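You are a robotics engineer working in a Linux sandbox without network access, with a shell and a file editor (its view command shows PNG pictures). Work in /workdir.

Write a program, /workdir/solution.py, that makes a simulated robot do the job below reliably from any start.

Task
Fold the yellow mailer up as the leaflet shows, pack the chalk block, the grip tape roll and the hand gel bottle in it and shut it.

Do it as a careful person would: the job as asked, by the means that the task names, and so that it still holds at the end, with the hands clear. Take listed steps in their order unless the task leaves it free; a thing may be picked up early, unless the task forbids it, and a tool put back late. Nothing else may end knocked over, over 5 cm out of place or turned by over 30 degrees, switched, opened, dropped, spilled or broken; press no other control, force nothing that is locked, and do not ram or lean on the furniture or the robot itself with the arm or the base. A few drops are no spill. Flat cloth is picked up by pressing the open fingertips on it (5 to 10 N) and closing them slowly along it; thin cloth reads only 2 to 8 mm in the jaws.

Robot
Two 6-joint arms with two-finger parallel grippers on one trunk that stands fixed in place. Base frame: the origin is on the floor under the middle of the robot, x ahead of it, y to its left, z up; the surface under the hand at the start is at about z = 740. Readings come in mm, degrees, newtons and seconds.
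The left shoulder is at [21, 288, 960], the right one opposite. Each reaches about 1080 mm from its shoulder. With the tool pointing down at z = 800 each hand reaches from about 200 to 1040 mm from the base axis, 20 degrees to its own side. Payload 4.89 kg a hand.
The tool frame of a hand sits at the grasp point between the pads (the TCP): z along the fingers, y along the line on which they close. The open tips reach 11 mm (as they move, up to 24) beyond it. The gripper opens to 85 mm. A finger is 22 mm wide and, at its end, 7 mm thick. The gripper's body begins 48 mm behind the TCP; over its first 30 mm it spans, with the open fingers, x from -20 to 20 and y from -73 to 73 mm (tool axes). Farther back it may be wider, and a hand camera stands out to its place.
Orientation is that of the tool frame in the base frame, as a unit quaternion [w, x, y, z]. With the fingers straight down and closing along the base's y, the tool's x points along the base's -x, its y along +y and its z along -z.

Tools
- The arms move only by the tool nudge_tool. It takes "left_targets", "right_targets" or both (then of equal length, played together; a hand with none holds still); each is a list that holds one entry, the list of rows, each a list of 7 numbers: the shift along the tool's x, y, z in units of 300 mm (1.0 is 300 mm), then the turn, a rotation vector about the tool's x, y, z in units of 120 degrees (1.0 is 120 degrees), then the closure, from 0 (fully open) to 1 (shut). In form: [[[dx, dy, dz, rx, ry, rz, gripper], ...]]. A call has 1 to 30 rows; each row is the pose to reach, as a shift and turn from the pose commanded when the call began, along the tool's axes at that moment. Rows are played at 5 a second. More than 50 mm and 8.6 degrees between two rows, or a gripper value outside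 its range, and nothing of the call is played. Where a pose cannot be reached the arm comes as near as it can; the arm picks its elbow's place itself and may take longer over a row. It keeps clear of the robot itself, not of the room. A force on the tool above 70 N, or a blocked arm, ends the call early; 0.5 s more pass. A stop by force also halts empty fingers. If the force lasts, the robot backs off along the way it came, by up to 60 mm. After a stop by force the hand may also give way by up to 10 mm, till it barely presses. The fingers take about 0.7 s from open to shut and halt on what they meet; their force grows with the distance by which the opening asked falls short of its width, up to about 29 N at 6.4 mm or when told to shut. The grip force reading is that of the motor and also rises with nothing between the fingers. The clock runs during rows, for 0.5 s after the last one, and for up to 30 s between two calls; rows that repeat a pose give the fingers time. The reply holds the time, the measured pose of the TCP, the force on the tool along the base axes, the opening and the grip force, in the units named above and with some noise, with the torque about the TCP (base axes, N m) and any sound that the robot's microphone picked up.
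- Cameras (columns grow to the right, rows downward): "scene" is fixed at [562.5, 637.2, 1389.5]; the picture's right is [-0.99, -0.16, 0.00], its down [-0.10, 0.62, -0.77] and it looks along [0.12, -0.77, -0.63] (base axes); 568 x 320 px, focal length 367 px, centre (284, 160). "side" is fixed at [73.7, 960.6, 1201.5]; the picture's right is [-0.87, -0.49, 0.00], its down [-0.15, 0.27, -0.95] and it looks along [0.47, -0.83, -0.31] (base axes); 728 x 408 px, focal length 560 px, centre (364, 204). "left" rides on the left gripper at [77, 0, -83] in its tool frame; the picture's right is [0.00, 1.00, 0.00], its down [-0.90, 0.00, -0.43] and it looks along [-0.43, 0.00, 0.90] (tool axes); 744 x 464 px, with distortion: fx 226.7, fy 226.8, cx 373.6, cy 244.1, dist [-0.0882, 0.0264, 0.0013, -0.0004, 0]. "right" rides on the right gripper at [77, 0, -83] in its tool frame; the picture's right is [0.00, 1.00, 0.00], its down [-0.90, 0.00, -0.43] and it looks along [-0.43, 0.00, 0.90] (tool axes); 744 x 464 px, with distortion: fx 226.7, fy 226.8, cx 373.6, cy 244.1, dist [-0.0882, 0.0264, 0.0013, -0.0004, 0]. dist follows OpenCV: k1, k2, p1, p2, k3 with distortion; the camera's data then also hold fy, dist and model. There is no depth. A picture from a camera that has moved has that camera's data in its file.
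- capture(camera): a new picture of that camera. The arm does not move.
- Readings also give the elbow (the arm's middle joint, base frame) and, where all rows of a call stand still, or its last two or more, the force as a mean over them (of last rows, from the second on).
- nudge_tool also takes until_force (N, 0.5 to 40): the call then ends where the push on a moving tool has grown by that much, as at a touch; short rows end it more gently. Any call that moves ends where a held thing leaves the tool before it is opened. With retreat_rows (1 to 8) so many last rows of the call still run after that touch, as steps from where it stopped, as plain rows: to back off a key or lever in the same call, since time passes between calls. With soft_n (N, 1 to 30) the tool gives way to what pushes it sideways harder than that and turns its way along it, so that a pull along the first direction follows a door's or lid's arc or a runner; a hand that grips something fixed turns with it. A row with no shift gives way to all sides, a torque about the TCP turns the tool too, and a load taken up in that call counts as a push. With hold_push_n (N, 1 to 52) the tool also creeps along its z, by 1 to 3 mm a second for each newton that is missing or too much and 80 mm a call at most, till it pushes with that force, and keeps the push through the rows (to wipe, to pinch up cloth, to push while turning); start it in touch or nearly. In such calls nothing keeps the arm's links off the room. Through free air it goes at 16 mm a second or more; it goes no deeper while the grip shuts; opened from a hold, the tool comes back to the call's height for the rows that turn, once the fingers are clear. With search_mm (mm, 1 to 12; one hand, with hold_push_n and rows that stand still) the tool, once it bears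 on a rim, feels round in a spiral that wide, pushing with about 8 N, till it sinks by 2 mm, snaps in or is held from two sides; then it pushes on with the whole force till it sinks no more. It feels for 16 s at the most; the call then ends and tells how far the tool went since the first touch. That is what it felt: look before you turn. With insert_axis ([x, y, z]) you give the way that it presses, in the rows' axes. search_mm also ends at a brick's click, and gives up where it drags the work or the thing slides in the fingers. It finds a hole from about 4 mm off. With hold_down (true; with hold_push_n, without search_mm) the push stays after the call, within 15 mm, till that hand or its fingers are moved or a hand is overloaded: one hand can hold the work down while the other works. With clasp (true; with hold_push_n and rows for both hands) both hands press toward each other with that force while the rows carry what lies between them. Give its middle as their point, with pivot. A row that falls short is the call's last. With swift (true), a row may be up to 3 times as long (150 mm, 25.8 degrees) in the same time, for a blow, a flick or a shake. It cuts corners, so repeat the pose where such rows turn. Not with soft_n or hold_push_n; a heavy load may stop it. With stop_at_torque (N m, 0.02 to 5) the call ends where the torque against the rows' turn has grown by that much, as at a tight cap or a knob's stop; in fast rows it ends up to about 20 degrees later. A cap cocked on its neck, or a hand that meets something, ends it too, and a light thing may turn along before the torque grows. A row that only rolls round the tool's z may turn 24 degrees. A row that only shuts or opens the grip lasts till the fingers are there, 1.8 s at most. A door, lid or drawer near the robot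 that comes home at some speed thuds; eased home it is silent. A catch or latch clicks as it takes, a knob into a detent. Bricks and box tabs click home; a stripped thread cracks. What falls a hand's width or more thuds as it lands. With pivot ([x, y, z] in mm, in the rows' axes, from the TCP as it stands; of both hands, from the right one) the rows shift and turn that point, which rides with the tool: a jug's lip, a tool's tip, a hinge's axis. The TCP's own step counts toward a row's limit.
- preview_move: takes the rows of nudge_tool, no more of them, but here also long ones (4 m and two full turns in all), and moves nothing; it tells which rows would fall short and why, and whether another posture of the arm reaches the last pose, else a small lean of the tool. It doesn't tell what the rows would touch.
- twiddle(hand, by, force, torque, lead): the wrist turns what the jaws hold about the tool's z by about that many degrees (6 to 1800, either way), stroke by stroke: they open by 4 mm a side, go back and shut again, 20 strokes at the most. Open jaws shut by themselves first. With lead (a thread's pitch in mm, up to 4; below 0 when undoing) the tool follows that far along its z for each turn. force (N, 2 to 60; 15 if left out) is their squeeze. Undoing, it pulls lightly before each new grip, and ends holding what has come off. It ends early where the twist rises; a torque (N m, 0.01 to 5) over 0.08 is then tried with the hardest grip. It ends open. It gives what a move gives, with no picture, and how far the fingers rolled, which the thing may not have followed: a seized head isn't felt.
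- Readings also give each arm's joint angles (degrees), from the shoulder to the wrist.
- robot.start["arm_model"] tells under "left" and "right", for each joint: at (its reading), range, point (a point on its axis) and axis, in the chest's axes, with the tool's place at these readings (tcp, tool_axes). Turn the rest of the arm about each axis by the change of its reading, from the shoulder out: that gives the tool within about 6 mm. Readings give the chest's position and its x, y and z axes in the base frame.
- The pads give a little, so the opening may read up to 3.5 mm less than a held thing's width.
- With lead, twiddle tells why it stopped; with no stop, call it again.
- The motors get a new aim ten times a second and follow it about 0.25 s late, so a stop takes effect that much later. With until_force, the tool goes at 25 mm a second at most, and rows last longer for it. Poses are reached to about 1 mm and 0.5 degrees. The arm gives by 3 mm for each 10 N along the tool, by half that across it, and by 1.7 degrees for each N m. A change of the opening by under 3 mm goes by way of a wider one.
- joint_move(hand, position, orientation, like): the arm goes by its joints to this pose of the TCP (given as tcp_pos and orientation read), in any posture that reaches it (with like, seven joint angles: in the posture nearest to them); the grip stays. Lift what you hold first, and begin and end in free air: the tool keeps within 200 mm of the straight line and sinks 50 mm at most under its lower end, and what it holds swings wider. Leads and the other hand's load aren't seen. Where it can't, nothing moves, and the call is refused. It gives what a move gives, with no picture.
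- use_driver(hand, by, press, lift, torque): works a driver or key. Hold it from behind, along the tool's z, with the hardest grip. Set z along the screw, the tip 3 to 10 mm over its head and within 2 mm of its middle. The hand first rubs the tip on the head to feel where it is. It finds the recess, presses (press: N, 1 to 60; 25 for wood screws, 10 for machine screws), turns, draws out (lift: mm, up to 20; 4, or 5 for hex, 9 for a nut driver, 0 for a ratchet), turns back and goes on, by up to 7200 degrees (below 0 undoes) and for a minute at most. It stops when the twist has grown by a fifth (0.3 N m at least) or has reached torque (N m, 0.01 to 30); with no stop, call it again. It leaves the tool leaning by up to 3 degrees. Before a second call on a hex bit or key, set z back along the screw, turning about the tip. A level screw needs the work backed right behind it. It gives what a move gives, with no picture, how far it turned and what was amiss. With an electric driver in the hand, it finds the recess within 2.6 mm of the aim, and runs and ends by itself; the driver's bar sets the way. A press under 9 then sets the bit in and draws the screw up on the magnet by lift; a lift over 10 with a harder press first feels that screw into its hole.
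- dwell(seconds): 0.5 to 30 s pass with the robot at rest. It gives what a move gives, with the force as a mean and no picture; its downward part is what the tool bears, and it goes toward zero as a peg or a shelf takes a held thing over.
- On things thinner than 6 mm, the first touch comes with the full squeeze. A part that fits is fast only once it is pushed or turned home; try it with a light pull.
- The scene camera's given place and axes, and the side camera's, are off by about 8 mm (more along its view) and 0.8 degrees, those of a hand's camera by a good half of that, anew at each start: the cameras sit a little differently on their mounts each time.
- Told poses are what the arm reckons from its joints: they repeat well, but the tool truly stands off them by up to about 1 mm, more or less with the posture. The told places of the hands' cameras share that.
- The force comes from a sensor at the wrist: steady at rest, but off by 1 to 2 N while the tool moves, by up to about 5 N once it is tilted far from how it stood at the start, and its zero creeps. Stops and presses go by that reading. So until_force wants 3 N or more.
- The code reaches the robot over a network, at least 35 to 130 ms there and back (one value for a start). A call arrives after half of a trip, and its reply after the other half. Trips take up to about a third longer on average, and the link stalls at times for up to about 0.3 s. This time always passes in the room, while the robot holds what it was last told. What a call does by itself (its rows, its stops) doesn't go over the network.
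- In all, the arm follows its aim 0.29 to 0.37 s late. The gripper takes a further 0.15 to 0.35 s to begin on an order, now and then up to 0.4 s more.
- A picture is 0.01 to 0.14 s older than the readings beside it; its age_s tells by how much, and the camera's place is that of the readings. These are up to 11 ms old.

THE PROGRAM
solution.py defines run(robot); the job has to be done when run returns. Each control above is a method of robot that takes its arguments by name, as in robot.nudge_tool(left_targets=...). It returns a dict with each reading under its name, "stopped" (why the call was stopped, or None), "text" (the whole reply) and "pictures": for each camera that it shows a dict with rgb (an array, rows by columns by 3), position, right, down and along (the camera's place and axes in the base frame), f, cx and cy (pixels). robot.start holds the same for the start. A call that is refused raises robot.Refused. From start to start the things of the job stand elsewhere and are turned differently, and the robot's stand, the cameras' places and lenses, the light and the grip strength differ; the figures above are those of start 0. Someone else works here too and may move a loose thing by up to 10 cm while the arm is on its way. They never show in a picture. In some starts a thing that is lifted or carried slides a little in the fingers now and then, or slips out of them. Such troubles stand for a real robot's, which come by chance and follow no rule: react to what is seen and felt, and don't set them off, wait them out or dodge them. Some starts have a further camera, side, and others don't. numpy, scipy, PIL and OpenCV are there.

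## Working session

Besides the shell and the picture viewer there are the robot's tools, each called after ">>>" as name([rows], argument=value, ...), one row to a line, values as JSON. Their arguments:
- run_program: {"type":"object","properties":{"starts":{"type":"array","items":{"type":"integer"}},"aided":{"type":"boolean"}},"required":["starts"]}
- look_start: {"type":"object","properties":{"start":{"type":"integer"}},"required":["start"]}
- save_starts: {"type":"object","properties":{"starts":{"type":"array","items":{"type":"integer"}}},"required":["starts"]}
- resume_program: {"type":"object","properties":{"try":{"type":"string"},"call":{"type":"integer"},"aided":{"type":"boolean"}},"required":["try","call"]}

Start 0 reads:
t: 0.0
left_tcp_pos: [543.5, 138.7, 995.8]
left_orientation: [0.0, -0.001, 1.0, 0.0]
left_wrist_force: [0.0, 0.0, 0.0]
left_ft_torque: [0.0, 0.0, 0.0]
left_grip_width: 85.1
left_grasp_force: 0.0
left_joint angles: [16.4, 10.4, 0.0, 100.5, 111.0, 90.0, 16.4]
left_elbow: [131.9, 392.0, 1378.1]
right_tcp_pos: [486.9, -408.2, 999.4]
right_orientation: [0.0, -0.001, 1.0, 0.0]
right_wrist_force: [0.0, 0.0, 0.0]
right_ft_torque: [0.0, 0.0, 0.0]
right_grip_width: 85.1
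right_grasp_force: 0.0
right_joint angles: [-16.7, -8.3, 0.0, 119.1, 110.8, 90.0, -16.8]
right_elbow: [3.0, -396.1, 1380.9]
chest position: [0.1, -0.1, 959.9]
chest axes: [[1.0, 0.0004, 0.0], [-0.0004, 1.0, 0.0], [0.0, 0.0, 1.0]]
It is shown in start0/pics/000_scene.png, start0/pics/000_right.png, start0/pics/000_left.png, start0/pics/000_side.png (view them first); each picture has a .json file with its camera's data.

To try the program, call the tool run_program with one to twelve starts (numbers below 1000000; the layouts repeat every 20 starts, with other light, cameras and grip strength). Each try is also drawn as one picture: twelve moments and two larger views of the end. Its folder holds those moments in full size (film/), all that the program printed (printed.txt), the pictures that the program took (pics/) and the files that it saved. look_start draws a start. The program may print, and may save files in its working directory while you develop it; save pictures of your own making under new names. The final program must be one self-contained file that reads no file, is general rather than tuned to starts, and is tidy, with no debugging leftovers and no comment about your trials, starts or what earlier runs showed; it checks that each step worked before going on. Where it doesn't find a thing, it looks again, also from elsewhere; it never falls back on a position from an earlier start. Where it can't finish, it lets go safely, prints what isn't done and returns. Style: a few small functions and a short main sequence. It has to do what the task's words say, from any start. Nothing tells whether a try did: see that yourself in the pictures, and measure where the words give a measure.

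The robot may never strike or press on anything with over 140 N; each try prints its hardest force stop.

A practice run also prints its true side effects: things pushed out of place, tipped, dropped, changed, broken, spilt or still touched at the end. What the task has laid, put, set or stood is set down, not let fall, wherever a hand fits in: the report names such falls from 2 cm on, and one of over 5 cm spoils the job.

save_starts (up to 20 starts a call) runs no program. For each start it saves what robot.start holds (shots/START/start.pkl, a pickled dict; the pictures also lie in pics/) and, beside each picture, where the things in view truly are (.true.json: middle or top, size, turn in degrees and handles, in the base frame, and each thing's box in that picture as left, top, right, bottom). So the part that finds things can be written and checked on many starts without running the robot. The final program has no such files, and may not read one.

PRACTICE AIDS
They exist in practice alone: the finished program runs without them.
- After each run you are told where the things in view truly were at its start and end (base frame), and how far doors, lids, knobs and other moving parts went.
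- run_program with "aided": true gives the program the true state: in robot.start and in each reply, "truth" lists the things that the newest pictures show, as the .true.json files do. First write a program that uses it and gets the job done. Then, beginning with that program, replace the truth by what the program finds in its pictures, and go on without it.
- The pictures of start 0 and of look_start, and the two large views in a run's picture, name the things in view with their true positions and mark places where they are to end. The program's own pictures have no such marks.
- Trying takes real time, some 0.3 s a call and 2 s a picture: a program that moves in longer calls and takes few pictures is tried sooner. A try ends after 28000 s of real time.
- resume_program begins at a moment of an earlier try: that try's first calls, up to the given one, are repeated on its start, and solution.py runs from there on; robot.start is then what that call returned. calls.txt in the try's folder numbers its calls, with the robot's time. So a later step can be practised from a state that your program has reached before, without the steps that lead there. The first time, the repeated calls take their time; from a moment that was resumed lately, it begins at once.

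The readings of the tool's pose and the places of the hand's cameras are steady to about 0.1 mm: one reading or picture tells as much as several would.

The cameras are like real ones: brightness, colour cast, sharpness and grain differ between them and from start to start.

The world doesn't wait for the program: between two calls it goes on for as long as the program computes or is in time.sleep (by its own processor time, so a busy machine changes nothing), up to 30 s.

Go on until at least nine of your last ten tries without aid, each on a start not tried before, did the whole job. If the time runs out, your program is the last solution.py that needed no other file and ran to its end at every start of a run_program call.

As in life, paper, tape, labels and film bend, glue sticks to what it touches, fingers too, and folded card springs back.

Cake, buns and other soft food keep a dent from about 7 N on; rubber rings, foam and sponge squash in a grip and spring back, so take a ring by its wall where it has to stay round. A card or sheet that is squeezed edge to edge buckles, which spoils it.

```bash
cd /workdir; ls -laR . | head -60; nproc; free -g; python3 -V; cat start0/pics/*.json | head -150
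```

```text
.:
total 16
drwxr-xr-x  4 agent agent 4096 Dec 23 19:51 .
drwxr-xr-x 22 root  root  4096 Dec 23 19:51 ..
drwxr-xr-x  2 agent agent 4096 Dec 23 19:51 pics
drwxr-xr-x  3 agent agent 4096 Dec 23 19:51 start0

./pics:
total 8
drwxr-xr-x 2 agent agent 4096 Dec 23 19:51 .
drwxr-xr-x 4 agent agent 4096 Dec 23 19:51 ..

./start0:
total 12
drwxr-xr-x 3 agent agent 4096 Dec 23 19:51 .
drwxr-xr-x 4 agent agent 4096 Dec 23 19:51 ..
drwxr-xr-x 2 agent agent 4096 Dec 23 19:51 pics

./start0/pics:
total 1732
drwxr-xr-x 2 agent agent   4096 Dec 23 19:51 .
drwxr-xr-x 3 agent agent   4096 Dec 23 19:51 ..
-rw-r--r-- 1 agent agent    272 Jan  1  1970 000_left.json
-rw-r--r-- 1 agent agent 488702 Jan  1  1970 000_left.png
-rw-r--r-- 1 agent agent    273 Jan  1  1970 000_right.json
-rw-r--r-- 1 agent agent 508424 Jan  1  1970 000_right.png
-rw-r--r-- 1 agent agent    197 Jan  1  1970 000_scene.json
-rw-r--r-- 1 agent agent 318206 Jan  1  1970 000_scene.png
-rw-r--r-- 1 agent agent    195 Jan  1  1970 000_side.json
-rw-r--r-- 1 agent agent 425634 Jan  1  1970 000_side.png
2
               total        used        free      shared  buff/cache   available
Mem:               3           0           3           0           0           3
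Swap:              0           0           0
Python 3.13.15
{"position": [466.1, 139.3, 1079.2], "right": [-0.0009, 1.0, -0.0011], "down": [0.903, 0.0013, 0.4298], "along": [0.4298, -0.0006, -0.903], "f": 226.7, "cx": 373.6, "cy": 244.1, "fy": 226.8, "dist": [-0.0882, 0.0264, 0.0013, -0.0004, 0], "model": "radial", "age_s": 0.037}{"position": [409.9, -408.8, 1082.9], "right": [-0.0017, 1.0, -0.001], "down": [0.9031, 0.002, 0.4294], "along": [0.4294, -0.0002, -0.9031], "f": 226.7, "cx": 373.6, "cy": 244.1, "fy": 226.8, "dist": [-0.0882, 0.0264, 0.0013, -0.0004, 0], "model": "radial", "age_s": 0.052}{"position": [562.5, 637.2, 1389.5], "right": [-0.9875, -0.1578, 0.0], "down": [-0.0998, 0.6242, -0.7749], "along": [0.1223, -0.7652, -0.6321], "f": 367.1, "cx": 284.0, "cy": 160.0, "age_s": 0.115}{"position": [73.7, 960.6, 1201.5], "right": [-0.8698, -0.4935, 0.0], "down": [-0.1516, 0.2672, -0.9517], "along": [0.4696, -0.8277, -0.3072], "f": 560.5, "cx": 364.0, "cy": 204.0, "age_s": 0.06}
```

View /workdir/start0/pics/000_scene.png

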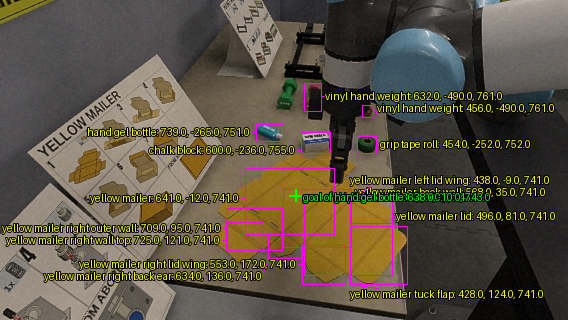

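View /workdir/start0/pics/000_right.png

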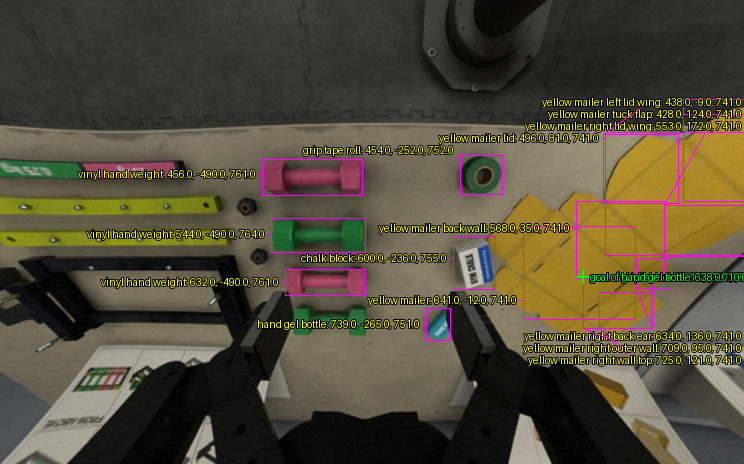

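View /workdir/start0/pics/000_left.png

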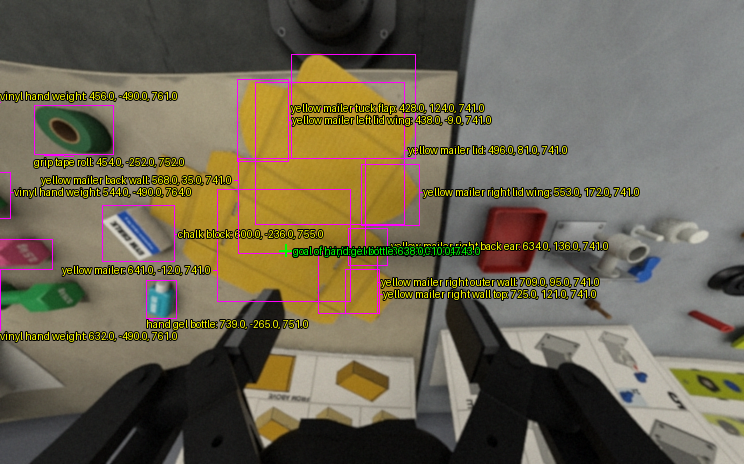

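View /workdir/start0/pics/000_side.png

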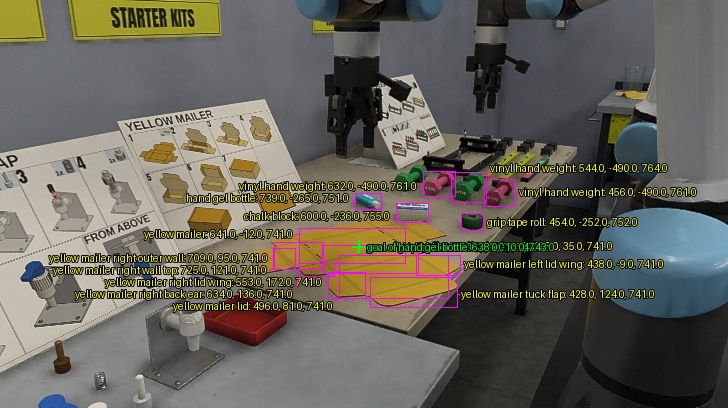

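>>> save_starts(starts=[0,1,2,3,4,5,6,7,8,9,10,11,12,13,14,15,16,17,18,19])

```text
shots/0: start.pkl, pics/000_scene.true.json, pics/000_right.true.json, pics/000_left.true.json, pics/000_side.true.json
shots/1: start.pkl, pics/000_scene.true.json, pics/000_right.true.json, pics/000_left.true.json, pics/000_side.true.json
shots/2: start.pkl, pics/000_scene.true.json, pics/000_right.true.json, pics/000_left.true.json, pics/000_side.true.json
shots/3: start.pkl, pics/000_scene.true.json, pics/000_right.true.json, pics/000_left.true.json, pics/000_side.true.json
shots/4: start.pkl, pics/000_scene.true.json, pics/000_right.true.json, pics/000_left.true.json, pics/000_side.true.json
shots/5: start.pkl, pics/000_scene.true.json, pics/000_right.true.json, pics/000_left.true.json, pics/000_side.true.json
shots/6: start.pkl, pics/000_scene.true.json, pics/000_right.true.json, pics/000_left.true.json, pics/000_side.true.json
shots/7: start.pkl, pics/000_scene.true.json, pics/000_right.true.json, pics/000_left.true.json, pics/000_side.true.json
shots/8: start.pkl, pics/000_scene.true.json, pics/000_right.true.json, pics/000_left.true.json, pics/000_side.true.json
shots/9: start.pkl, pics/000_scene.true.json, pics/000_right.true.json, pics/000_left.true.json, pics/000_side.true.json
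shots/10: start.pkl, pics/000_scene.true.json, pics/000_right.true.json, pics/000_left.true.json, pics/000_side.true.json
shots/11: start.pkl, pics/000_scene.true.json, pics/000_right.true.json, pics/000_left.true.json, pics/000_side.true.json
shots/12: start.pkl, pics/000_scene.true.json, pics/000_right.true.json, pics/000_left.true.json, pics/000_side.true.json
shots/13: start.pkl, pics/000_scene.true.json, pics/000_right.true.json, pics/000_left.true.json, pics/000_side.true.json
shots/14: start.pkl, pics/000_scene.true.json, pics/000_right.true.json, pics/000_left.true.json, pics/000_side.true.json
shots/15: start.pkl, pics/000_scene.true.json, pics/000_right.true.json, pics/000_left.true.json, pics/000_side.true.json
shots/16: start.pkl, pics/000_scene.true.json, pics/000_right.true.json, pics/000_left.true.json, pics/000_side.true.json
shots/17: start.pkl, pics/000_scene.true.json, pics/000_right.true.json, pics/000_left.true.json, pics/000_side.true.json
shots/18: start.pkl, pics/000_scene.true.json, pics/000_right.true.json, pics/000_left.true.json, pics/000_side.true.json
shots/19: start.pkl, pics/000_scene.true.json, pics/000_right.true.json, pics/000_left.true.json, pics/000_side.true.json
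```

```bash
cd /workdir; ls -R shots/0; cat shots/0/pics/000_left.true.json; echo; cat shots/0/pics/000_scene.true.json; python3 -c "
import pickle
d=pickle.load(open('shots/0/start.pkl','rb'))
for k,v in d.items():
    if k!='pictures': print(k,':',v)
print({k:{a:(b.shape if a=='rgb' else b) for a,b in v.items()} for k,v in d['pictures'].items()})
"
```

```text
shots/0:
pics
start.pkl

shots/0/pics:
000_left.json
000_left.png
000_left.true.json
000_right.json
000_right.png
000_right.true.json
000_scene.json
000_scene.png
000_scene.true.json
000_side.json
000_side.png
000_side.true.json
{"time_s": 0.0, "things": [{"name": "yellow mailer", "centre": [641.0, -12.0, 741.0], "size": [196.0, 118.0, 3.0], "yaw": 57.0, "tilt": 0, "foot_top_z": [740.0, 743.0], "box": [217, 189, 350, 301]}, {"name": "chalk block", "centre": [600.0, -236.0, 755.0], "size": [75.0, 50.0, 30.0], "yaw": -159.0, "tilt": 0, "foot_top_z": [740.0, 770.0], "box": [102, 205, 174, 261]}, {"name": "yellow mailer inside", "top": [638.0, -10.0, 743.0], "size": [152.0, 91.0], "yaw": 57.0}, {"name": "grip tape roll", "centre": [454.0, -252.0, 752.0], "size": [51.0, 51.0, 25.0], "yaw": 126.0, "tilt": 0, "foot_top_z": [740.0, 765.0], "box": [34, 105, 113, 154]}, {"name": "hand gel bottle", "centre": [739.0, -265.0, 751.0], "size": [85.0, 40.0, 22.0], "yaw": 152.0, "tilt": 0, "foot_top_z": [740.0, 762.0], "box": [146, 280, 176, 318]}, {"name": "vinyl hand weight", "centre": [456.0, -490.0, 761.0], "size": [49.0, 130.0, 42.0], "yaw": 0.0, "tilt": 0, "foot_top_z": [740.0, 782.0], "box": [-124, 102, -74, 144]}, {"name": "vinyl hand weight", "centre": [544.0, -490.0, 764.0], "size": [55.0, 135.0, 48.0], "yaw": 0.0, "tilt": 0, "foot_top_z": [740.0, 788.0], "box": [-110, 172, 10, 218]}, {"name": "yellow mailer right lid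 wing", "centre": [553.0, 172.0, 741.0], "handles": [[552.0, 194.0, 741.0]], "moves": "turns", "axis": [0.84, -0.54, 0.0], "pivot": [545.0, 153.0, 741.0], "now": 0.0, "shut_open": [90.0, 0.0], "box": [361, 164, 419, 225]}, {"name": "yellow mailer lid", "centre": [496.0, 81.0, 741.0], "moves": "turns", "axis": [0.54, 0.84, 0.0], "pivot": [545.0, 50.0, 741.0], "now": -0.0, "shut_open": [90.0, 0.0], "box": [255, 82, 404, 224]}, {"name": "yellow mailer right back ear", "centre": [634.0, 136.0, 741.0], "handles": [[649.0, 152.0, 741.0]], "moves": "turns", "axis": [0.84, -0.54, 0.0], "pivot": [618.0, 115.0, 741.0], "now": 0.0, "shut_open": [90.0, 0.0], "box": [348, 228, 387, 265]}, {"name": "yellow mailer back wall", "centre": [568.0, 35.0, 741.0], "moves": "turns", "axis": [0.54, 0.84, 0.0], "pivot": [591.0, 20.0, 741.0], "now": -0.0, "shut_open": [90.0, 0.0], "box": [238, 158, 365, 253]}, {"name": "yellow mailer tuck flap", "centre": [428.0, 124.0, 741.0], "handles": [[414.0, 133.0, 741.0]], "moves": "turns", "axis": [0.54, 0.84, 0.0], "pivot": [448.0, 111.0, 741.0], "now": -0.0, "shut_open": [90.0, 0.0], "box": [291, 54, 415, 158]}, {"name": "vinyl hand weight", "centre": [632.0, -490.0, 761.0], "size": [49.0, 130.0, 42.0], "yaw": 0.0, "tilt": 0, "foot_top_z": [740.0, 782.0], "box": [-106, 239, 52, 269]}, {"name": "yellow mailer right outer wall", "centre": [709.0, 95.0, 741.0], "moves": "turns", "axis": [0.84, -0.54, 0.0], "pivot": [694.0, 71.0, 741.0], "now": -0.0, "shut_open": [90.0, 0.0], "box": [318, 253, 377, 313]}, {"name": "yellow mailer left lid wing", "centre": [438.0, -9.0, 741.0], "handles": [[417.0, -17.0, 741.0]], "moves": "turns", "axis": [-0.84, 0.54, 0.0], "pivot": [451.0, 6.0, 741.0], "now": 0.0, "shut_open": [90.0, 0.0], "box": [237, 79, 288, 161]}, {"name":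 "yellow mailer right wall top", "centre": [725.0, 121.0, 741.0], "moves": "turns", "axis": [0.84, -0.54, 0.0], "pivot": [723.0, 118.0, 741.0], "now": 0.0, "shut_open": [90.0, 0.0], "box": [345, 269, 379, 313]}]}
{"time_s": 0.0, "things": [{"name": "yellow mailer", "centre": [641.0, -12.0, 741.0], "size": [196.0, 118.0, 3.0], "yaw": 57.0, "tilt": 0, "foot_top_z": [740.0, 743.0], "box": [245, 168, 334, 234]}, {"name": "chalk block", "centre": [600.0, -236.0, 755.0], "size": [75.0, 50.0, 30.0], "yaw": -159.0, "tilt": 0, "foot_top_z": [740.0, 770.0], "box": [301, 132, 330, 153]}, {"name": "yellow mailer inside", "top": [638.0, -10.0, 743.0], "size": [152.0, 91.0], "yaw": 57.0}, {"name": "grip tape roll", "centre": [454.0, -252.0, 752.0], "size": [51.0, 51.0, 25.0], "yaw": 126.0, "tilt": 0, "foot_top_z": [740.0, 765.0], "box": [357, 136, 376, 153]}, {"name": "hand gel bottle", "centre": [739.0, -265.0, 751.0], "size": [85.0, 40.0, 22.0], "yaw": 152.0, "tilt": 0, "foot_top_z": [740.0, 762.0], "box": [256, 124, 283, 141]}, {"name": "vinyl hand weight", "centre": [456.0, -490.0, 761.0], "size": [49.0, 130.0, 42.0], "yaw": 0.0, "tilt": 0, "foot_top_z": [740.0, 782.0], "box": [362, 105, 373, 117]}, {"name": "vinyl hand weight", "centre": [544.0, -490.0, 764.0], "size": [55.0, 135.0, 48.0], "yaw": 0.0, "tilt": 0, "foot_top_z": [740.0, 788.0]}, {"name": "yellow mailer right lid wing", "centre": [553.0, 172.0, 741.0], "handles": [[552.0, 194.0, 741.0]], "moves": "turns", "axis": [0.84, -0.54, 0.0], "pivot": [545.0, 153.0, 741.0], "now": 0.0, "shut_open": [90.0, 0.0], "box": [302, 245, 345, 284]}, {"name": "yellow mailer lid", "centre": [496.0, 81.0, 741.0], "moves": "turns", "axis": [0.54, 0.84, 0.0], "pivot": [545.0, 50.0, 741.0], "now": -0.0, "shut_open": [90.0, 0.0], "box": [304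, 201, 392, 275]}, {"name": "yellow mailer right back ear", "centre": [634.0, 136.0, 741.0], "handles": [[649.0, 152.0, 741.0]], "moves": "turns", "axis": [0.84, -0.54, 0.0], "pivot": [618.0, 115.0, 741.0], "now": 0.0, "shut_open": [90.0, 0.0], "box": [268, 234, 301, 258]}, {"name": "yellow mailer back wall", "centre": [568.0, 35.0, 741.0], "moves": "turns", "axis": [0.54, 0.84, 0.0], "pivot": [591.0, 20.0, 741.0], "now": -0.0, "shut_open": [90.0, 0.0], "box": [283, 189, 351, 247]}, {"name": "yellow mailer tuck flap", "centre": [428.0, 124.0, 741.0], "handles": [[414.0, 133.0, 741.0]], "moves": "turns", "axis": [0.54, 0.84, 0.0], "pivot": [448.0, 111.0, 741.0], "now": -0.0, "shut_open": [90.0, 0.0], "box": [350, 226, 407, 284]}, {"name": "vinyl hand weight", "centre": [632.0, -490.0, 761.0], "size": [49.0, 130.0, 42.0], "yaw": 0.0, "tilt": 0, "foot_top_z": [740.0, 782.0], "box": [304, 83, 321, 111]}, {"name": "yellow mailer right outer wall", "centre": [709.0, 95.0, 741.0], "moves": "turns", "axis": [0.84, -0.54, 0.0], "pivot": [694.0, 71.0, 741.0], "now": -0.0, "shut_open": [90.0, 0.0], "box": [227, 208, 282, 250]}, {"name": "yellow mailer left lid wing", "centre": [438.0, -9.0, 741.0], "handles": [[417.0, -17.0, 741.0]], "moves": "turns", "axis": [-0.84, 0.54, 0.0], "pivot": [451.0, 6.0, 741.0], "now": 0.0, "shut_open": [90.0, 0.0], "box": [350, 199, 392, 223]}, {"name": "yellow mailer right wall top", "centre": [725.0, 121.0, 741.0], "moves": "turns", "axis": [0.84, -0.54, 0.0], "pivot": [723.0, 118.0, 741.0], "now": 0.0, "shut_open": [90.0, 0.0], "box": [226, 222, 263, 250]}]}stopped : None
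text : t: 0.0
left_tcp_pos: [543.5, 138.7, 995.8]
left_orientation: [0.0, -0.001, 1.0, 0.0]
left_wrist_force: [0.0, 0.0, 0.0]
left_ft_torque: [0.0, 0.0, 0.0]
left_grip_width: 85.1
left_grasp_force: 0.0
left_joint angles: [16.4, 10.4, 0.0, 100.5, 111.0, 90.0, 16.4]
left_elbow: [131.9, 392.0, 1378.1]
right_tcp_pos: [486.9, -408.2, 999.4]
right_orientation: [0.0, -0.001, 1.0, 0.0]
right_wrist_force: [0.0, 0.0, 0.0]
right_ft_torque: [0.0, 0.0, 0.0]
right_grip_width: 85.1
right_grasp_force: 0.0
right_joint angles: [-16.7, -8.3, 0.0, 119.1, 110.8, 90.0, -16.8]
right_elbow: [3.0, -396.1, 1380.9]
chest position: [0.1, -0.1, 959.9]
chest axes: [[1.0, 0.0004, 0.0], [-0.0004, 1.0, 0.0], [0.0, 0.0, 1.0]]
t : 0.0
left_tcp_pos : [543.5, 138.7, 995.8]
left_orientation : [0.0, -0.001, 1.0, 0.0]
left_wrist_force : [0.0, 0.0, 0.0]
left_ft_torque : [0.0, 0.0, 0.0]
left_grip_width : 85.1
left_grasp_force : 0.0
left_joint angles : [16.4, 10.4, 0.0, 100.5, 111.0, 90.0, 16.4]
left_elbow : [131.9, 392.0, 1378.1]
right_tcp_pos : [486.9, -408.2, 999.4]
right_orientation : [0.0, -0.001, 1.0, 0.0]
right_wrist_force : [0.0, 0.0, 0.0]
right_ft_torque : [0.0, 0.0, 0.0]
right_grip_width : 85.1
right_grasp_force : 0.0
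right_joint angles : [-16.7, -8.3, 0.0, 119.1, 110.8, 90.0, -16.8]
right_elbow : [3.0, -396.1, 1380.9]
chest position : [0.1, -0.1, 959.9]
chest axes : [[1.0, 0.0004, 0.0], [-0.0004, 1.0, 0.0], [0.0, 0.0, 1.0]]
arm_model : {'left': {'at': [16.36, 10.43, 0.0, 100.52, 110.97, 90.0, 16.41], 'range': [[-170.0, 170.0], [-95.0, 112.0], [0.0, 0.0], [2.0, 164.0], [-66.0, 273.0], [-170.0, 170.0], [-175.0, 175.0]], 'point': [[60.0, 420.0, 0.0], [21.1, 287.6, 0.0], [21.1, 287.6, 0.0], [131.9, 391.6, 418.0], [483.1, 288.5, 277.8], [447.3, 166.6, 277.8], [543.3, 138.5, 177.8]], 'axis': [[0.0, 0.0, -1.0], [0.2817, 0.9595, 0.0], [0.0, 0.0, 0.0], [0.2817, 0.9595, 0.0], [-0.2817, -0.9595, 0.0], [0.9595, -0.2817, 0.0003], [-0.0002, 0.0001, 1.0]], 'slides': [False, False, False, False, False, False, False], 'tcp': [543.3, 138.4, 35.8], 'tool_axes': [[-1.0, -0.0008, -0.0002], [-0.0008, 1.0, -0.0001], [0.0002, -0.0001, -1.0]]}, 'right': {'at': [-16.74, -8.3, 0.0, 119.06, 110.75, 89.99, -16.82], 'range': [[-170.0, 170.0], [-95.0, 112.0], [0.0, 0.0], [2.0, 164.0], [-66.0, 273.0], [-170.0, 170.0], [-175.0, 175.0]], 'point': [[60.0, -420.0, 0.0], [99.7, -287.9, 0.0], [99.7, -287.9, 0.0], [3.3, -395.6, 420.6], [354.3, -501.2, 281.6], [390.9, -379.6, 281.6], [486.6, -408.4, 181.6]], 'axis': [[0.0, 0.0, 1.0], [0.288, 0.9576, 0.0], [0.0, 0.0, 0.0], [0.288, 0.9576, 0.0], [-0.288, -0.9576, 0.0], [-0.9576, 0.288, 0.0002], [-0.0002, 0.0002, -1.0]], 'slides': [False, False, False, False, False, False, False], 'tcp': [486.6, -408.3, 39.5], 'tool_axes': [[-1.0, -0.0013, 0.0002], [-0.0013, 1.0, 0.0002], [-0.0002, 0.0002, -1.0]]}}
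{'scene': {'position': array([ 562.5,  637.2, 1389.5]), 'right': array([-0.9875, -0.1578,  0.    ]), 'down': array([-0.0998,  0.6242, -0.7749]), 'along': array([ 0.1223, -0.7652, -0.6321]), 'f': 367.1, 'cx': 284.0, 'cy': 160.0, 'age_s': 0.115, 'rgb': (320, 568, 3)}, 'right': {'position': array([ 409.9, -408.8, 1082.9]), 'right': array([-0.0017,  1.    , -0.001 ]), 'down': array([0.9031, 0.002 , 0.4294]), 'along': array([ 4.294e-01, -2.000e-04, -9.031e-01]), 'f': 226.7, 'cx': 373.6, 'cy': 244.1, 'fy': 226.8, 'dist': array([-0.0882,  0.0264,  0.0013, -0.0004,  0.    ]), 'model': 'radial', 'age_s': 0.052, 'rgb': (464, 744, 3)}, 'left': {'position': array([ 466.1,  139.3, 1079.2]), 'right': array([-9.0e-04,  1.0e+00, -1.1e-03]), 'down': array([0.903 , 0.0013, 0.4298]), 'along': array([ 4.298e-01, -6.000e-04, -9.030e-01]), 'f': 226.7, 'cx': 373.6, 'cy': 244.1, 'fy': 226.8, 'dist': array([-0.0882,  0.0264,  0.0013, -0.0004,  0.    ]), 'model': 'radial', 'age_s': 0.037, 'rgb': (464, 744, 3)}, 'side': {'position': array([  73.7,  960.6, 1201.5]), 'right': array([-0.8698, -0.4935,  0.    ]), 'down': array([-0.1516,  0.2672, -0.9517]), 'along': array([ 0.4696, -0.8277, -0.3072]), 'f': 560.5, 'cx': 364.0, 'cy': 204.0, 'age_s': 0.06, 'rgb': (408, 728, 3)}}
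```

```bash
cd /workdir; mkdir -p tmp; cat > tmp/ls.py <<'E'
import pickle, json, glob, numpy as np
for s in range(20):
    d=pickle.load(open(f'shots/{s}/start.pkl','rb'))
    T={}
    for f in glob.glob(f'shots/{s}/pics/*.true.json'):
        for t in json.load(open(f))['things']:
            T[t['name']]=t
    print('---',s,list(d['pictures']), d['left_tcp_pos'], d['right_tcp_pos'], d['chest position'], d['chest axes'][0], d['pictures']['scene']['position'])
    for n in ['yellow mailer','yellow mailer inside','chalk block','grip tape roll','hand gel bottle']:
        t=T.get(n)
        if t: print('   ',n,t.get('centre',t.get('top')),t['size'],t['yaw'])
    print('    ',[n for n in T if 'mailer' not in n and n not in ('chalk block','grip tape roll','hand gel bottle')])
E
python3 tmp/ls.py
python3 -c "
from PIL import Image
for c in ['scene','side','left','right']:
    im=Image.open(f'/workdir/shots/0/pics/000_{c}.png'); im.resize((im.width*2,im.height*2),Image.LANCZOS).save(f'/workdir/tmp/{c}0.png')
"
```

```text
--- 0 ['scene', 'right', 'left', 'side'] [543.5, 138.7, 995.8] [486.9, -408.2, 999.4] [0.1, -0.1, 959.9] [1.0, 0.0004, 0.0] [ 562.5  637.2 1389.5]
    yellow mailer [641.0, -12.0, 741.0] [196.0, 118.0, 3.0] 57.0
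    yellow mailer inside [638.0, -10.0, 743.0] [152.0, 91.0] 57.0
    chalk block [600.0, -236.0, 755.0] [75.0, 50.0, 30.0] -159.0
    grip tape roll [454.0, -252.0, 752.0] [51.0, 51.0, 25.0] 126.0
    hand gel bottle [739.0, -265.0, 751.0] [85.0, 40.0, 22.0] 152.0
     ['vinyl hand weight']
--- 1 ['scene', 'right', 'left', 'side'] [590.1, 231.0, 985.0] [689.6, -264.9, 978.0] [-0.0, -0.0, 959.9] [1.0, 0.0, 0.0] [ 684.6  744.7 1342.6]
    yellow mailer [758.0, 118.0, 741.0] [196.0, 118.0, 3.0] -58.0
    yellow mailer inside [761.0, 120.0, 743.0] [152.0, 91.0] -58.0
    chalk block [922.0, -264.0, 755.0] [75.0, 50.0, 30.0] -13.0
    grip tape roll [711.0, -144.0, 752.0] [51.0, 51.0, 25.0] -121.0
    hand gel bottle [921.0, -152.0, 751.0] [85.0, 40.0, 22.0] -154.0
     ['vinyl hand weight', 'thumb nut']
--- 2 ['scene', 'right', 'left', 'side'] [510.8, 306.3, 1075.5] [573.4, -201.3, 978.3] [-0.0, 0.1, 960.0] [1.0, 0.0, 0.0] [ 864.2  495.  1594.9]
    yellow mailer [547.0, 188.0, 741.0] [196.0, 118.0, 3.0] -98.0
    yellow mailer inside [551.0, 187.0, 743.0] [152.0, 91.0] -98.0
    chalk block [816.0, -147.0, 755.0] [75.0, 50.0, 30.0] 84.0
    grip tape roll [683.0, -44.0, 752.0] [51.0, 51.0, 25.0] -45.0
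    hand gel bottle [630.0, -189.0, 751.0] [85.0, 40.0, 22.0] -89.0
     ['vinyl hand weight', 'thumb nut']
--- 3 ['scene', 'right', 'left', 'side'] [632.5, 347.1, 1055.9] [535.1, -166.8, 1058.3] [0.1, -0.1, 959.9] [1.0, 0.0, 0.0] [ 336.6 -650.9 1335.3]
    yellow mailer [790.0, 155.0, 741.0] [196.0, 118.0, 3.0] 63.0
    yellow mailer inside [786.0, 157.0, 743.0] [152.0, 91.0] 63.0
    chalk block [579.0, -207.0, 755.0] [75.0, 50.0, 30.0] 131.0
    grip tape roll [814.0, -116.0, 752.0] [51.0, 51.0, 25.0] -34.0
    hand gel bottle [682.0, -106.0, 751.0] [85.0, 40.0, 22.0] -77.0
     ['vinyl hand weight', 'scrap tray']
--- 4 ['scene', 'right', 'left', 'side'] [717.7, 307.7, 989.7] [569.8, -275.8, 1039.3] [0.0, -0.0, 960.0] [1.0, 0.0, 0.0] [ 971.2 -479.5 1487.3]
    yellow mailer [629.0, 134.0, 741.0] [196.0, 118.0, 3.0] -81.0
    yellow mailer inside [633.0, 135.0, 743.0] [152.0, 91.0] -81.0
    chalk block [645.0, -215.0, 755.0] [75.0, 50.0, 30.0] -115.0
    grip tape roll [811.0, -24.0, 752.0] [51.0, 51.0, 25.0] -62.0
    hand gel bottle [804.0, -195.0, 751.0] [85.0, 40.0, 22.0] 62.0
     ['scrap tray', 'vinyl hand weight']
--- 5 ['scene', 'right', 'left', 'side'] [618.0, 348.4, 1073.1] [645.5, -202.5, 972.5] [-0.0, -0.1, 960.0] [1.0, 0.0, 0.0] [ 465.3  745.5 1445.5]
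    yellow mailer [736.0, 240.0, 741.0] [196.0, 118.0, 3.0] -84.0
    yellow mailer inside [740.0, 240.0, 743.0] [152.0, 91.0] -84.0
    chalk block [644.0, -88.0, 755.0] [75.0, 50.0, 30.0] -65.0
    grip tape roll [768.0, -119.0, 752.0] [51.0, 51.0, 25.0] -16.0
    hand gel bottle [888.0, 3.0, 751.0] [85.0, 40.0, 22.0] -40.0
     ['vinyl hand weight', 'thumb nut']
--- 6 ['scene', 'right', 'left', 'side'] [537.9, 160.1, 1060.2] [716.4, -361.1, 1000.6] [-0.0, -0.1, 960.0] [1.0, 0.0004, 0.0] [ 123.2 -555.6 1867. ]
    yellow mailer [828.0, 114.0, 741.0] [196.0, 118.0, 3.0] 48.0
    yellow mailer inside [825.0, 117.0, 743.0] [152.0, 91.0] 48.0
    chalk block [656.0, -95.0, 755.0] [75.0, 50.0, 30.0] 155.0
    grip tape roll [812.0, -188.0, 752.0] [51.0, 51.0, 25.0] 163.0
    hand gel bottle [639.0, -203.0, 751.0] [85.0, 40.0, 22.0] 40.0
     ['vinyl hand weight', 'thumb nut']
--- 7 ['scene', 'right', 'left', 'side'] [516.5, 319.7, 1033.3] [700.6, -279.9, 1035.0] [-0.1, 0.2, 960.0] [1.0, 0.0004, 0.0] [ 638.6 1131.1 1546.8]
    yellow mailer [773.0, 244.0, 741.0] [196.0, 118.0, 3.0] -67.0
    yellow mailer inside [776.0, 246.0, 743.0] [152.0, 91.0] -67.0
    chalk block [679.0, -101.0, 755.0] [75.0, 50.0, 30.0] -19.0
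    grip tape roll [877.0, -146.0, 752.0] [51.0, 51.0, 25.0] -88.0
    hand gel bottle [858.0, -49.0, 751.0] [85.0, 40.0, 22.0] 30.0
     ['vinyl hand weight', 'thumb nut']
--- 8 ['scene', 'right', 'left', 'side'] [614.2, 211.9, 1073.5] [548.1, -261.8, 1066.8] [0.1, -0.1, 960.0] [1.0, 0.0, 0.0] [1042.2 -197.  1532.6]
    yellow mailer [533.0, 141.0, 741.0] [196.0, 118.0, 3.0] -99.0
    yellow mailer inside [537.0, 140.0, 743.0] [152.0, 91.0] -99.0
    chalk block [615.0, -193.0, 755.0] [75.0, 50.0, 30.0] -151.0
    grip tape roll [647.0, -72.0, 752.0] [51.0, 51.0, 25.0] -41.0
    hand gel bottle [784.0, -107.0, 751.0] [85.0, 40.0, 22.0] -82.0
     ['vinyl hand weight']
--- 9 ['scene', 'right', 'left', 'side'] [526.3, 192.7, 1049.6] [666.3, -346.0, 1060.9] [-0.0, -0.1, 959.9] [1.0, 0.0, 0.0] [ 609.1  684.9 1340.7]
    yellow mailer [668.0, 82.0, 741.0] [196.0, 118.0, 3.0] -118.0
    yellow mailer inside [672.0, 80.0, 743.0] [152.0, 91.0] -118.0
    chalk block [600.0, -215.0, 755.0] [75.0, 50.0, 30.0] 135.0
    grip tape roll [724.0, -269.0, 752.0] [51.0, 51.0, 25.0] 72.0
    hand gel bottle [897.0, -203.0, 751.0] [85.0, 40.0, 22.0] 165.0
     ['vinyl hand weight', 'thumb nut']
--- 10 ['scene', 'right', 'left', 'side'] [610.8, 316.8, 1055.5] [544.7, -133.6, 1032.5] [0.1, -0.1, 959.9] [1.0, 0.0, 0.0] [ 107.2  577.8 1420.8]
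    yellow mailer [560.0, 189.0, 741.0] [196.0, 118.0, 3.0] -112.0
    yellow mailer inside [564.0, 187.0, 743.0] [152.0, 91.0] -112.0
    chalk block [684.0, -58.0, 755.0] [75.0, 50.0, 30.0] -162.0
    grip tape roll [811.0, -66.0, 752.0] [51.0, 51.0, 25.0] -85.0
    hand gel bottle [560.0, -152.0, 751.0] [85.0, 40.0, 22.0] -52.0
     ['vinyl hand weight']
--- 11 ['scene', 'right', 'left', 'side'] [535.4, 165.6, 1023.6] [642.0, -374.2, 1034.1] [0.0, -0.0, 959.9] [1.0, 0.0004, 0.0] [ 371.3  740.6 1789.9]
    yellow mailer [618.0, 84.0, 741.0] [196.0, 118.0, 3.0] -75.0
    yellow mailer inside [622.0, 85.0, 743.0] [152.0, 91.0] -75.0
    chalk block [555.0, -212.0, 755.0] [75.0, 50.0, 30.0] -133.0
    grip tape roll [730.0, -186.0, 752.0] [51.0, 51.0, 25.0] -83.0
    hand gel bottle [870.0, -125.0, 751.0] [85.0, 40.0, 22.0] -121.0
     ['vinyl hand weight']
--- 12 ['scene', 'right', 'left', 'side'] [590.3, 181.8, 1000.5] [579.0, -212.6, 1035.5] [0.3, -0.1, 959.9] [1.0, 0.0, 0.0] [ 608.2  698.4 1424. ]
    yellow mailer [762.0, 132.0, 741.0] [196.0, 118.0, 3.0] -75.0
    yellow mailer inside [766.0, 133.0, 743.0] [152.0, 91.0] -75.0
    chalk block [907.0, -31.0, 755.0] [75.0, 50.0, 30.0] 33.0
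    grip tape roll [799.0, -197.0, 752.0] [51.0, 51.0, 25.0] 82.0
    hand gel bottle [950.0, -199.0, 751.0] [85.0, 40.0, 22.0] -48.0
     ['vinyl hand weight']
--- 13 ['scene', 'right', 'left', 'side'] [661.6, 253.1, 988.2] [552.6, -274.1, 984.9] [-0.0, -0.1, 960.0] [1.0, 0.0, 0.0] [ 922.  -579.  1507.6]
    yellow mailer [727.0, 62.0, 741.0] [196.0, 118.0, 3.0] -74.0
    yellow mailer inside [731.0, 63.0, 743.0] [152.0, 91.0] -74.0
    chalk block [694.0, -302.0, 755.0] [75.0, 50.0, 30.0] -5.0
    grip tape roll [923.0, -282.0, 752.0] [51.0, 51.0, 25.0] -81.0
    hand gel bottle [824.0, -198.0, 751.0] [85.0, 40.0, 22.0] 158.0
     ['vinyl hand weight', 'scrap tray']
--- 14 ['scene', 'right', 'left', 'side'] [550.8, 99.7, 1041.0] [574.1, -360.7, 993.0] [0.1, 0.3, 959.9] [1.0, 0.0, 0.0] [ 285.7  638.2 1365. ]
    yellow mailer [550.0, 14.0, 741.0] [196.0, 118.0, 3.0] -75.0
    yellow mailer inside [554.0, 15.0, 743.0] [152.0, 91.0] -75.0
    chalk block [453.0, -217.0, 755.0] [75.0, 50.0, 30.0] 118.0
    grip tape roll [781.0, -125.0, 752.0] [51.0, 51.0, 25.0] -128.0
    hand gel bottle [554.0, -299.0, 751.0] [85.0, 40.0, 22.0] 38.0
     ['vinyl hand weight', 'thumb nut']
--- 15 ['scene', 'right', 'left', 'side'] [558.0, 50.3, 1054.7] [637.9, -383.4, 990.6] [0.0, -0.1, 959.9] [1.0, 0.0, 0.0] [ 696.2  526.9 1489.3]
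    yellow mailer [646.0, -13.0, 741.0] [196.0, 118.0, 3.0] -73.0
    yellow mailer inside [650.0, -12.0, 743.0] [152.0, 91.0] -73.0
    chalk block [923.0, -355.0, 755.0] [75.0, 50.0, 30.0] 84.0
    grip tape roll [811.0, -356.0, 752.0] [51.0, 51.0, 25.0] 40.0
    hand gel bottle [827.0, -229.0, 751.0] [85.0, 40.0, 22.0] -38.0
     ['vinyl hand weight', 'thumb nut']
--- 16 ['scene', 'right', 'left', 'side'] [533.5, 171.8, 1063.1] [632.2, -394.9, 1045.2] [0.0, 0.0, 959.9] [1.0, 0.0, 0.0] [1040.7 -431.9 1568.9]
    yellow mailer [622.0, 41.0, 741.0] [196.0, 118.0, 3.0] -72.0
    yellow mailer inside [625.0, 42.0, 743.0] [152.0, 91.0] -72.0
    chalk block [578.0, -194.0, 755.0] [75.0, 50.0, 30.0] -34.0
    grip tape roll [786.0, -278.0, 752.0] [51.0, 51.0, 25.0] -42.0
    hand gel bottle [683.0, -254.0, 751.0] [85.0, 40.0, 22.0] 128.0
     ['vinyl hand weight', 'thumb nut']
--- 17 ['scene', 'right', 'left', 'side'] [641.0, 142.8, 997.8] [610.2, -289.6, 1044.3] [0.1, 0.0, 959.7] [1.0, 0.0, 0.0] [ 776.9  650.4 1463.6]
    yellow mailer [732.0, 28.0, 741.0] [196.0, 118.0, 3.0] -78.0
    yellow mailer inside [736.0, 28.0, 743.0] [152.0, 91.0] -78.0
    chalk block [670.0, -273.0, 755.0] [75.0, 50.0, 30.0] -99.0
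    grip tape roll [1002.0, -115.0, 752.0] [51.0, 51.0, 25.0] 145.0
    hand gel bottle [855.0, -244.0, 751.0] [85.0, 40.0, 22.0] -176.0
     ['vinyl hand weight']
--- 18 ['scene', 'right', 'left', 'side'] [549.3, 112.3, 1000.5] [577.5, -413.5, 1074.9] [-0.0, 0.1, 959.9] [1.0, 0.0, 0.0] [ 481.4  629.2 1885. ]
    yellow mailer [629.0, 56.0, 741.0] [196.0, 118.0, 3.0] -95.0
    yellow mailer inside [633.0, 55.0, 743.0] [152.0, 91.0] -95.0
    chalk block [527.0, -310.0, 755.0] [75.0, 50.0, 30.0] 124.0
    grip tape roll [633.0, -220.0, 752.0] [51.0, 51.0, 25.0] -27.0
    hand gel bottle [755.0, -178.0, 751.0] [85.0, 40.0, 22.0] 43.0
     ['vinyl hand weight']
--- 19 ['scene', 'right', 'left', 'side'] [561.1, 243.5, 1038.4] [525.5, -195.0, 1069.1] [0.0, -0.1, 959.9] [1.0, 0.0, 0.0] [ 343.5  720.  1364.2]
    yellow mailer [686.0, 163.0, 741.0] [196.0, 118.0, 3.0] -105.0
    yellow mailer inside [690.0, 162.0, 743.0] [152.0, 91.0] -105.0
    chalk block [589.0, -209.0, 755.0] [75.0, 50.0, 30.0] 42.0
    grip tape roll [752.0, -199.0, 752.0] [51.0, 51.0, 25.0] 11.0
    hand gel bottle [831.0, -114.0, 751.0] [85.0, 40.0, 22.0] -8.0
     ['vinyl hand weight']
```

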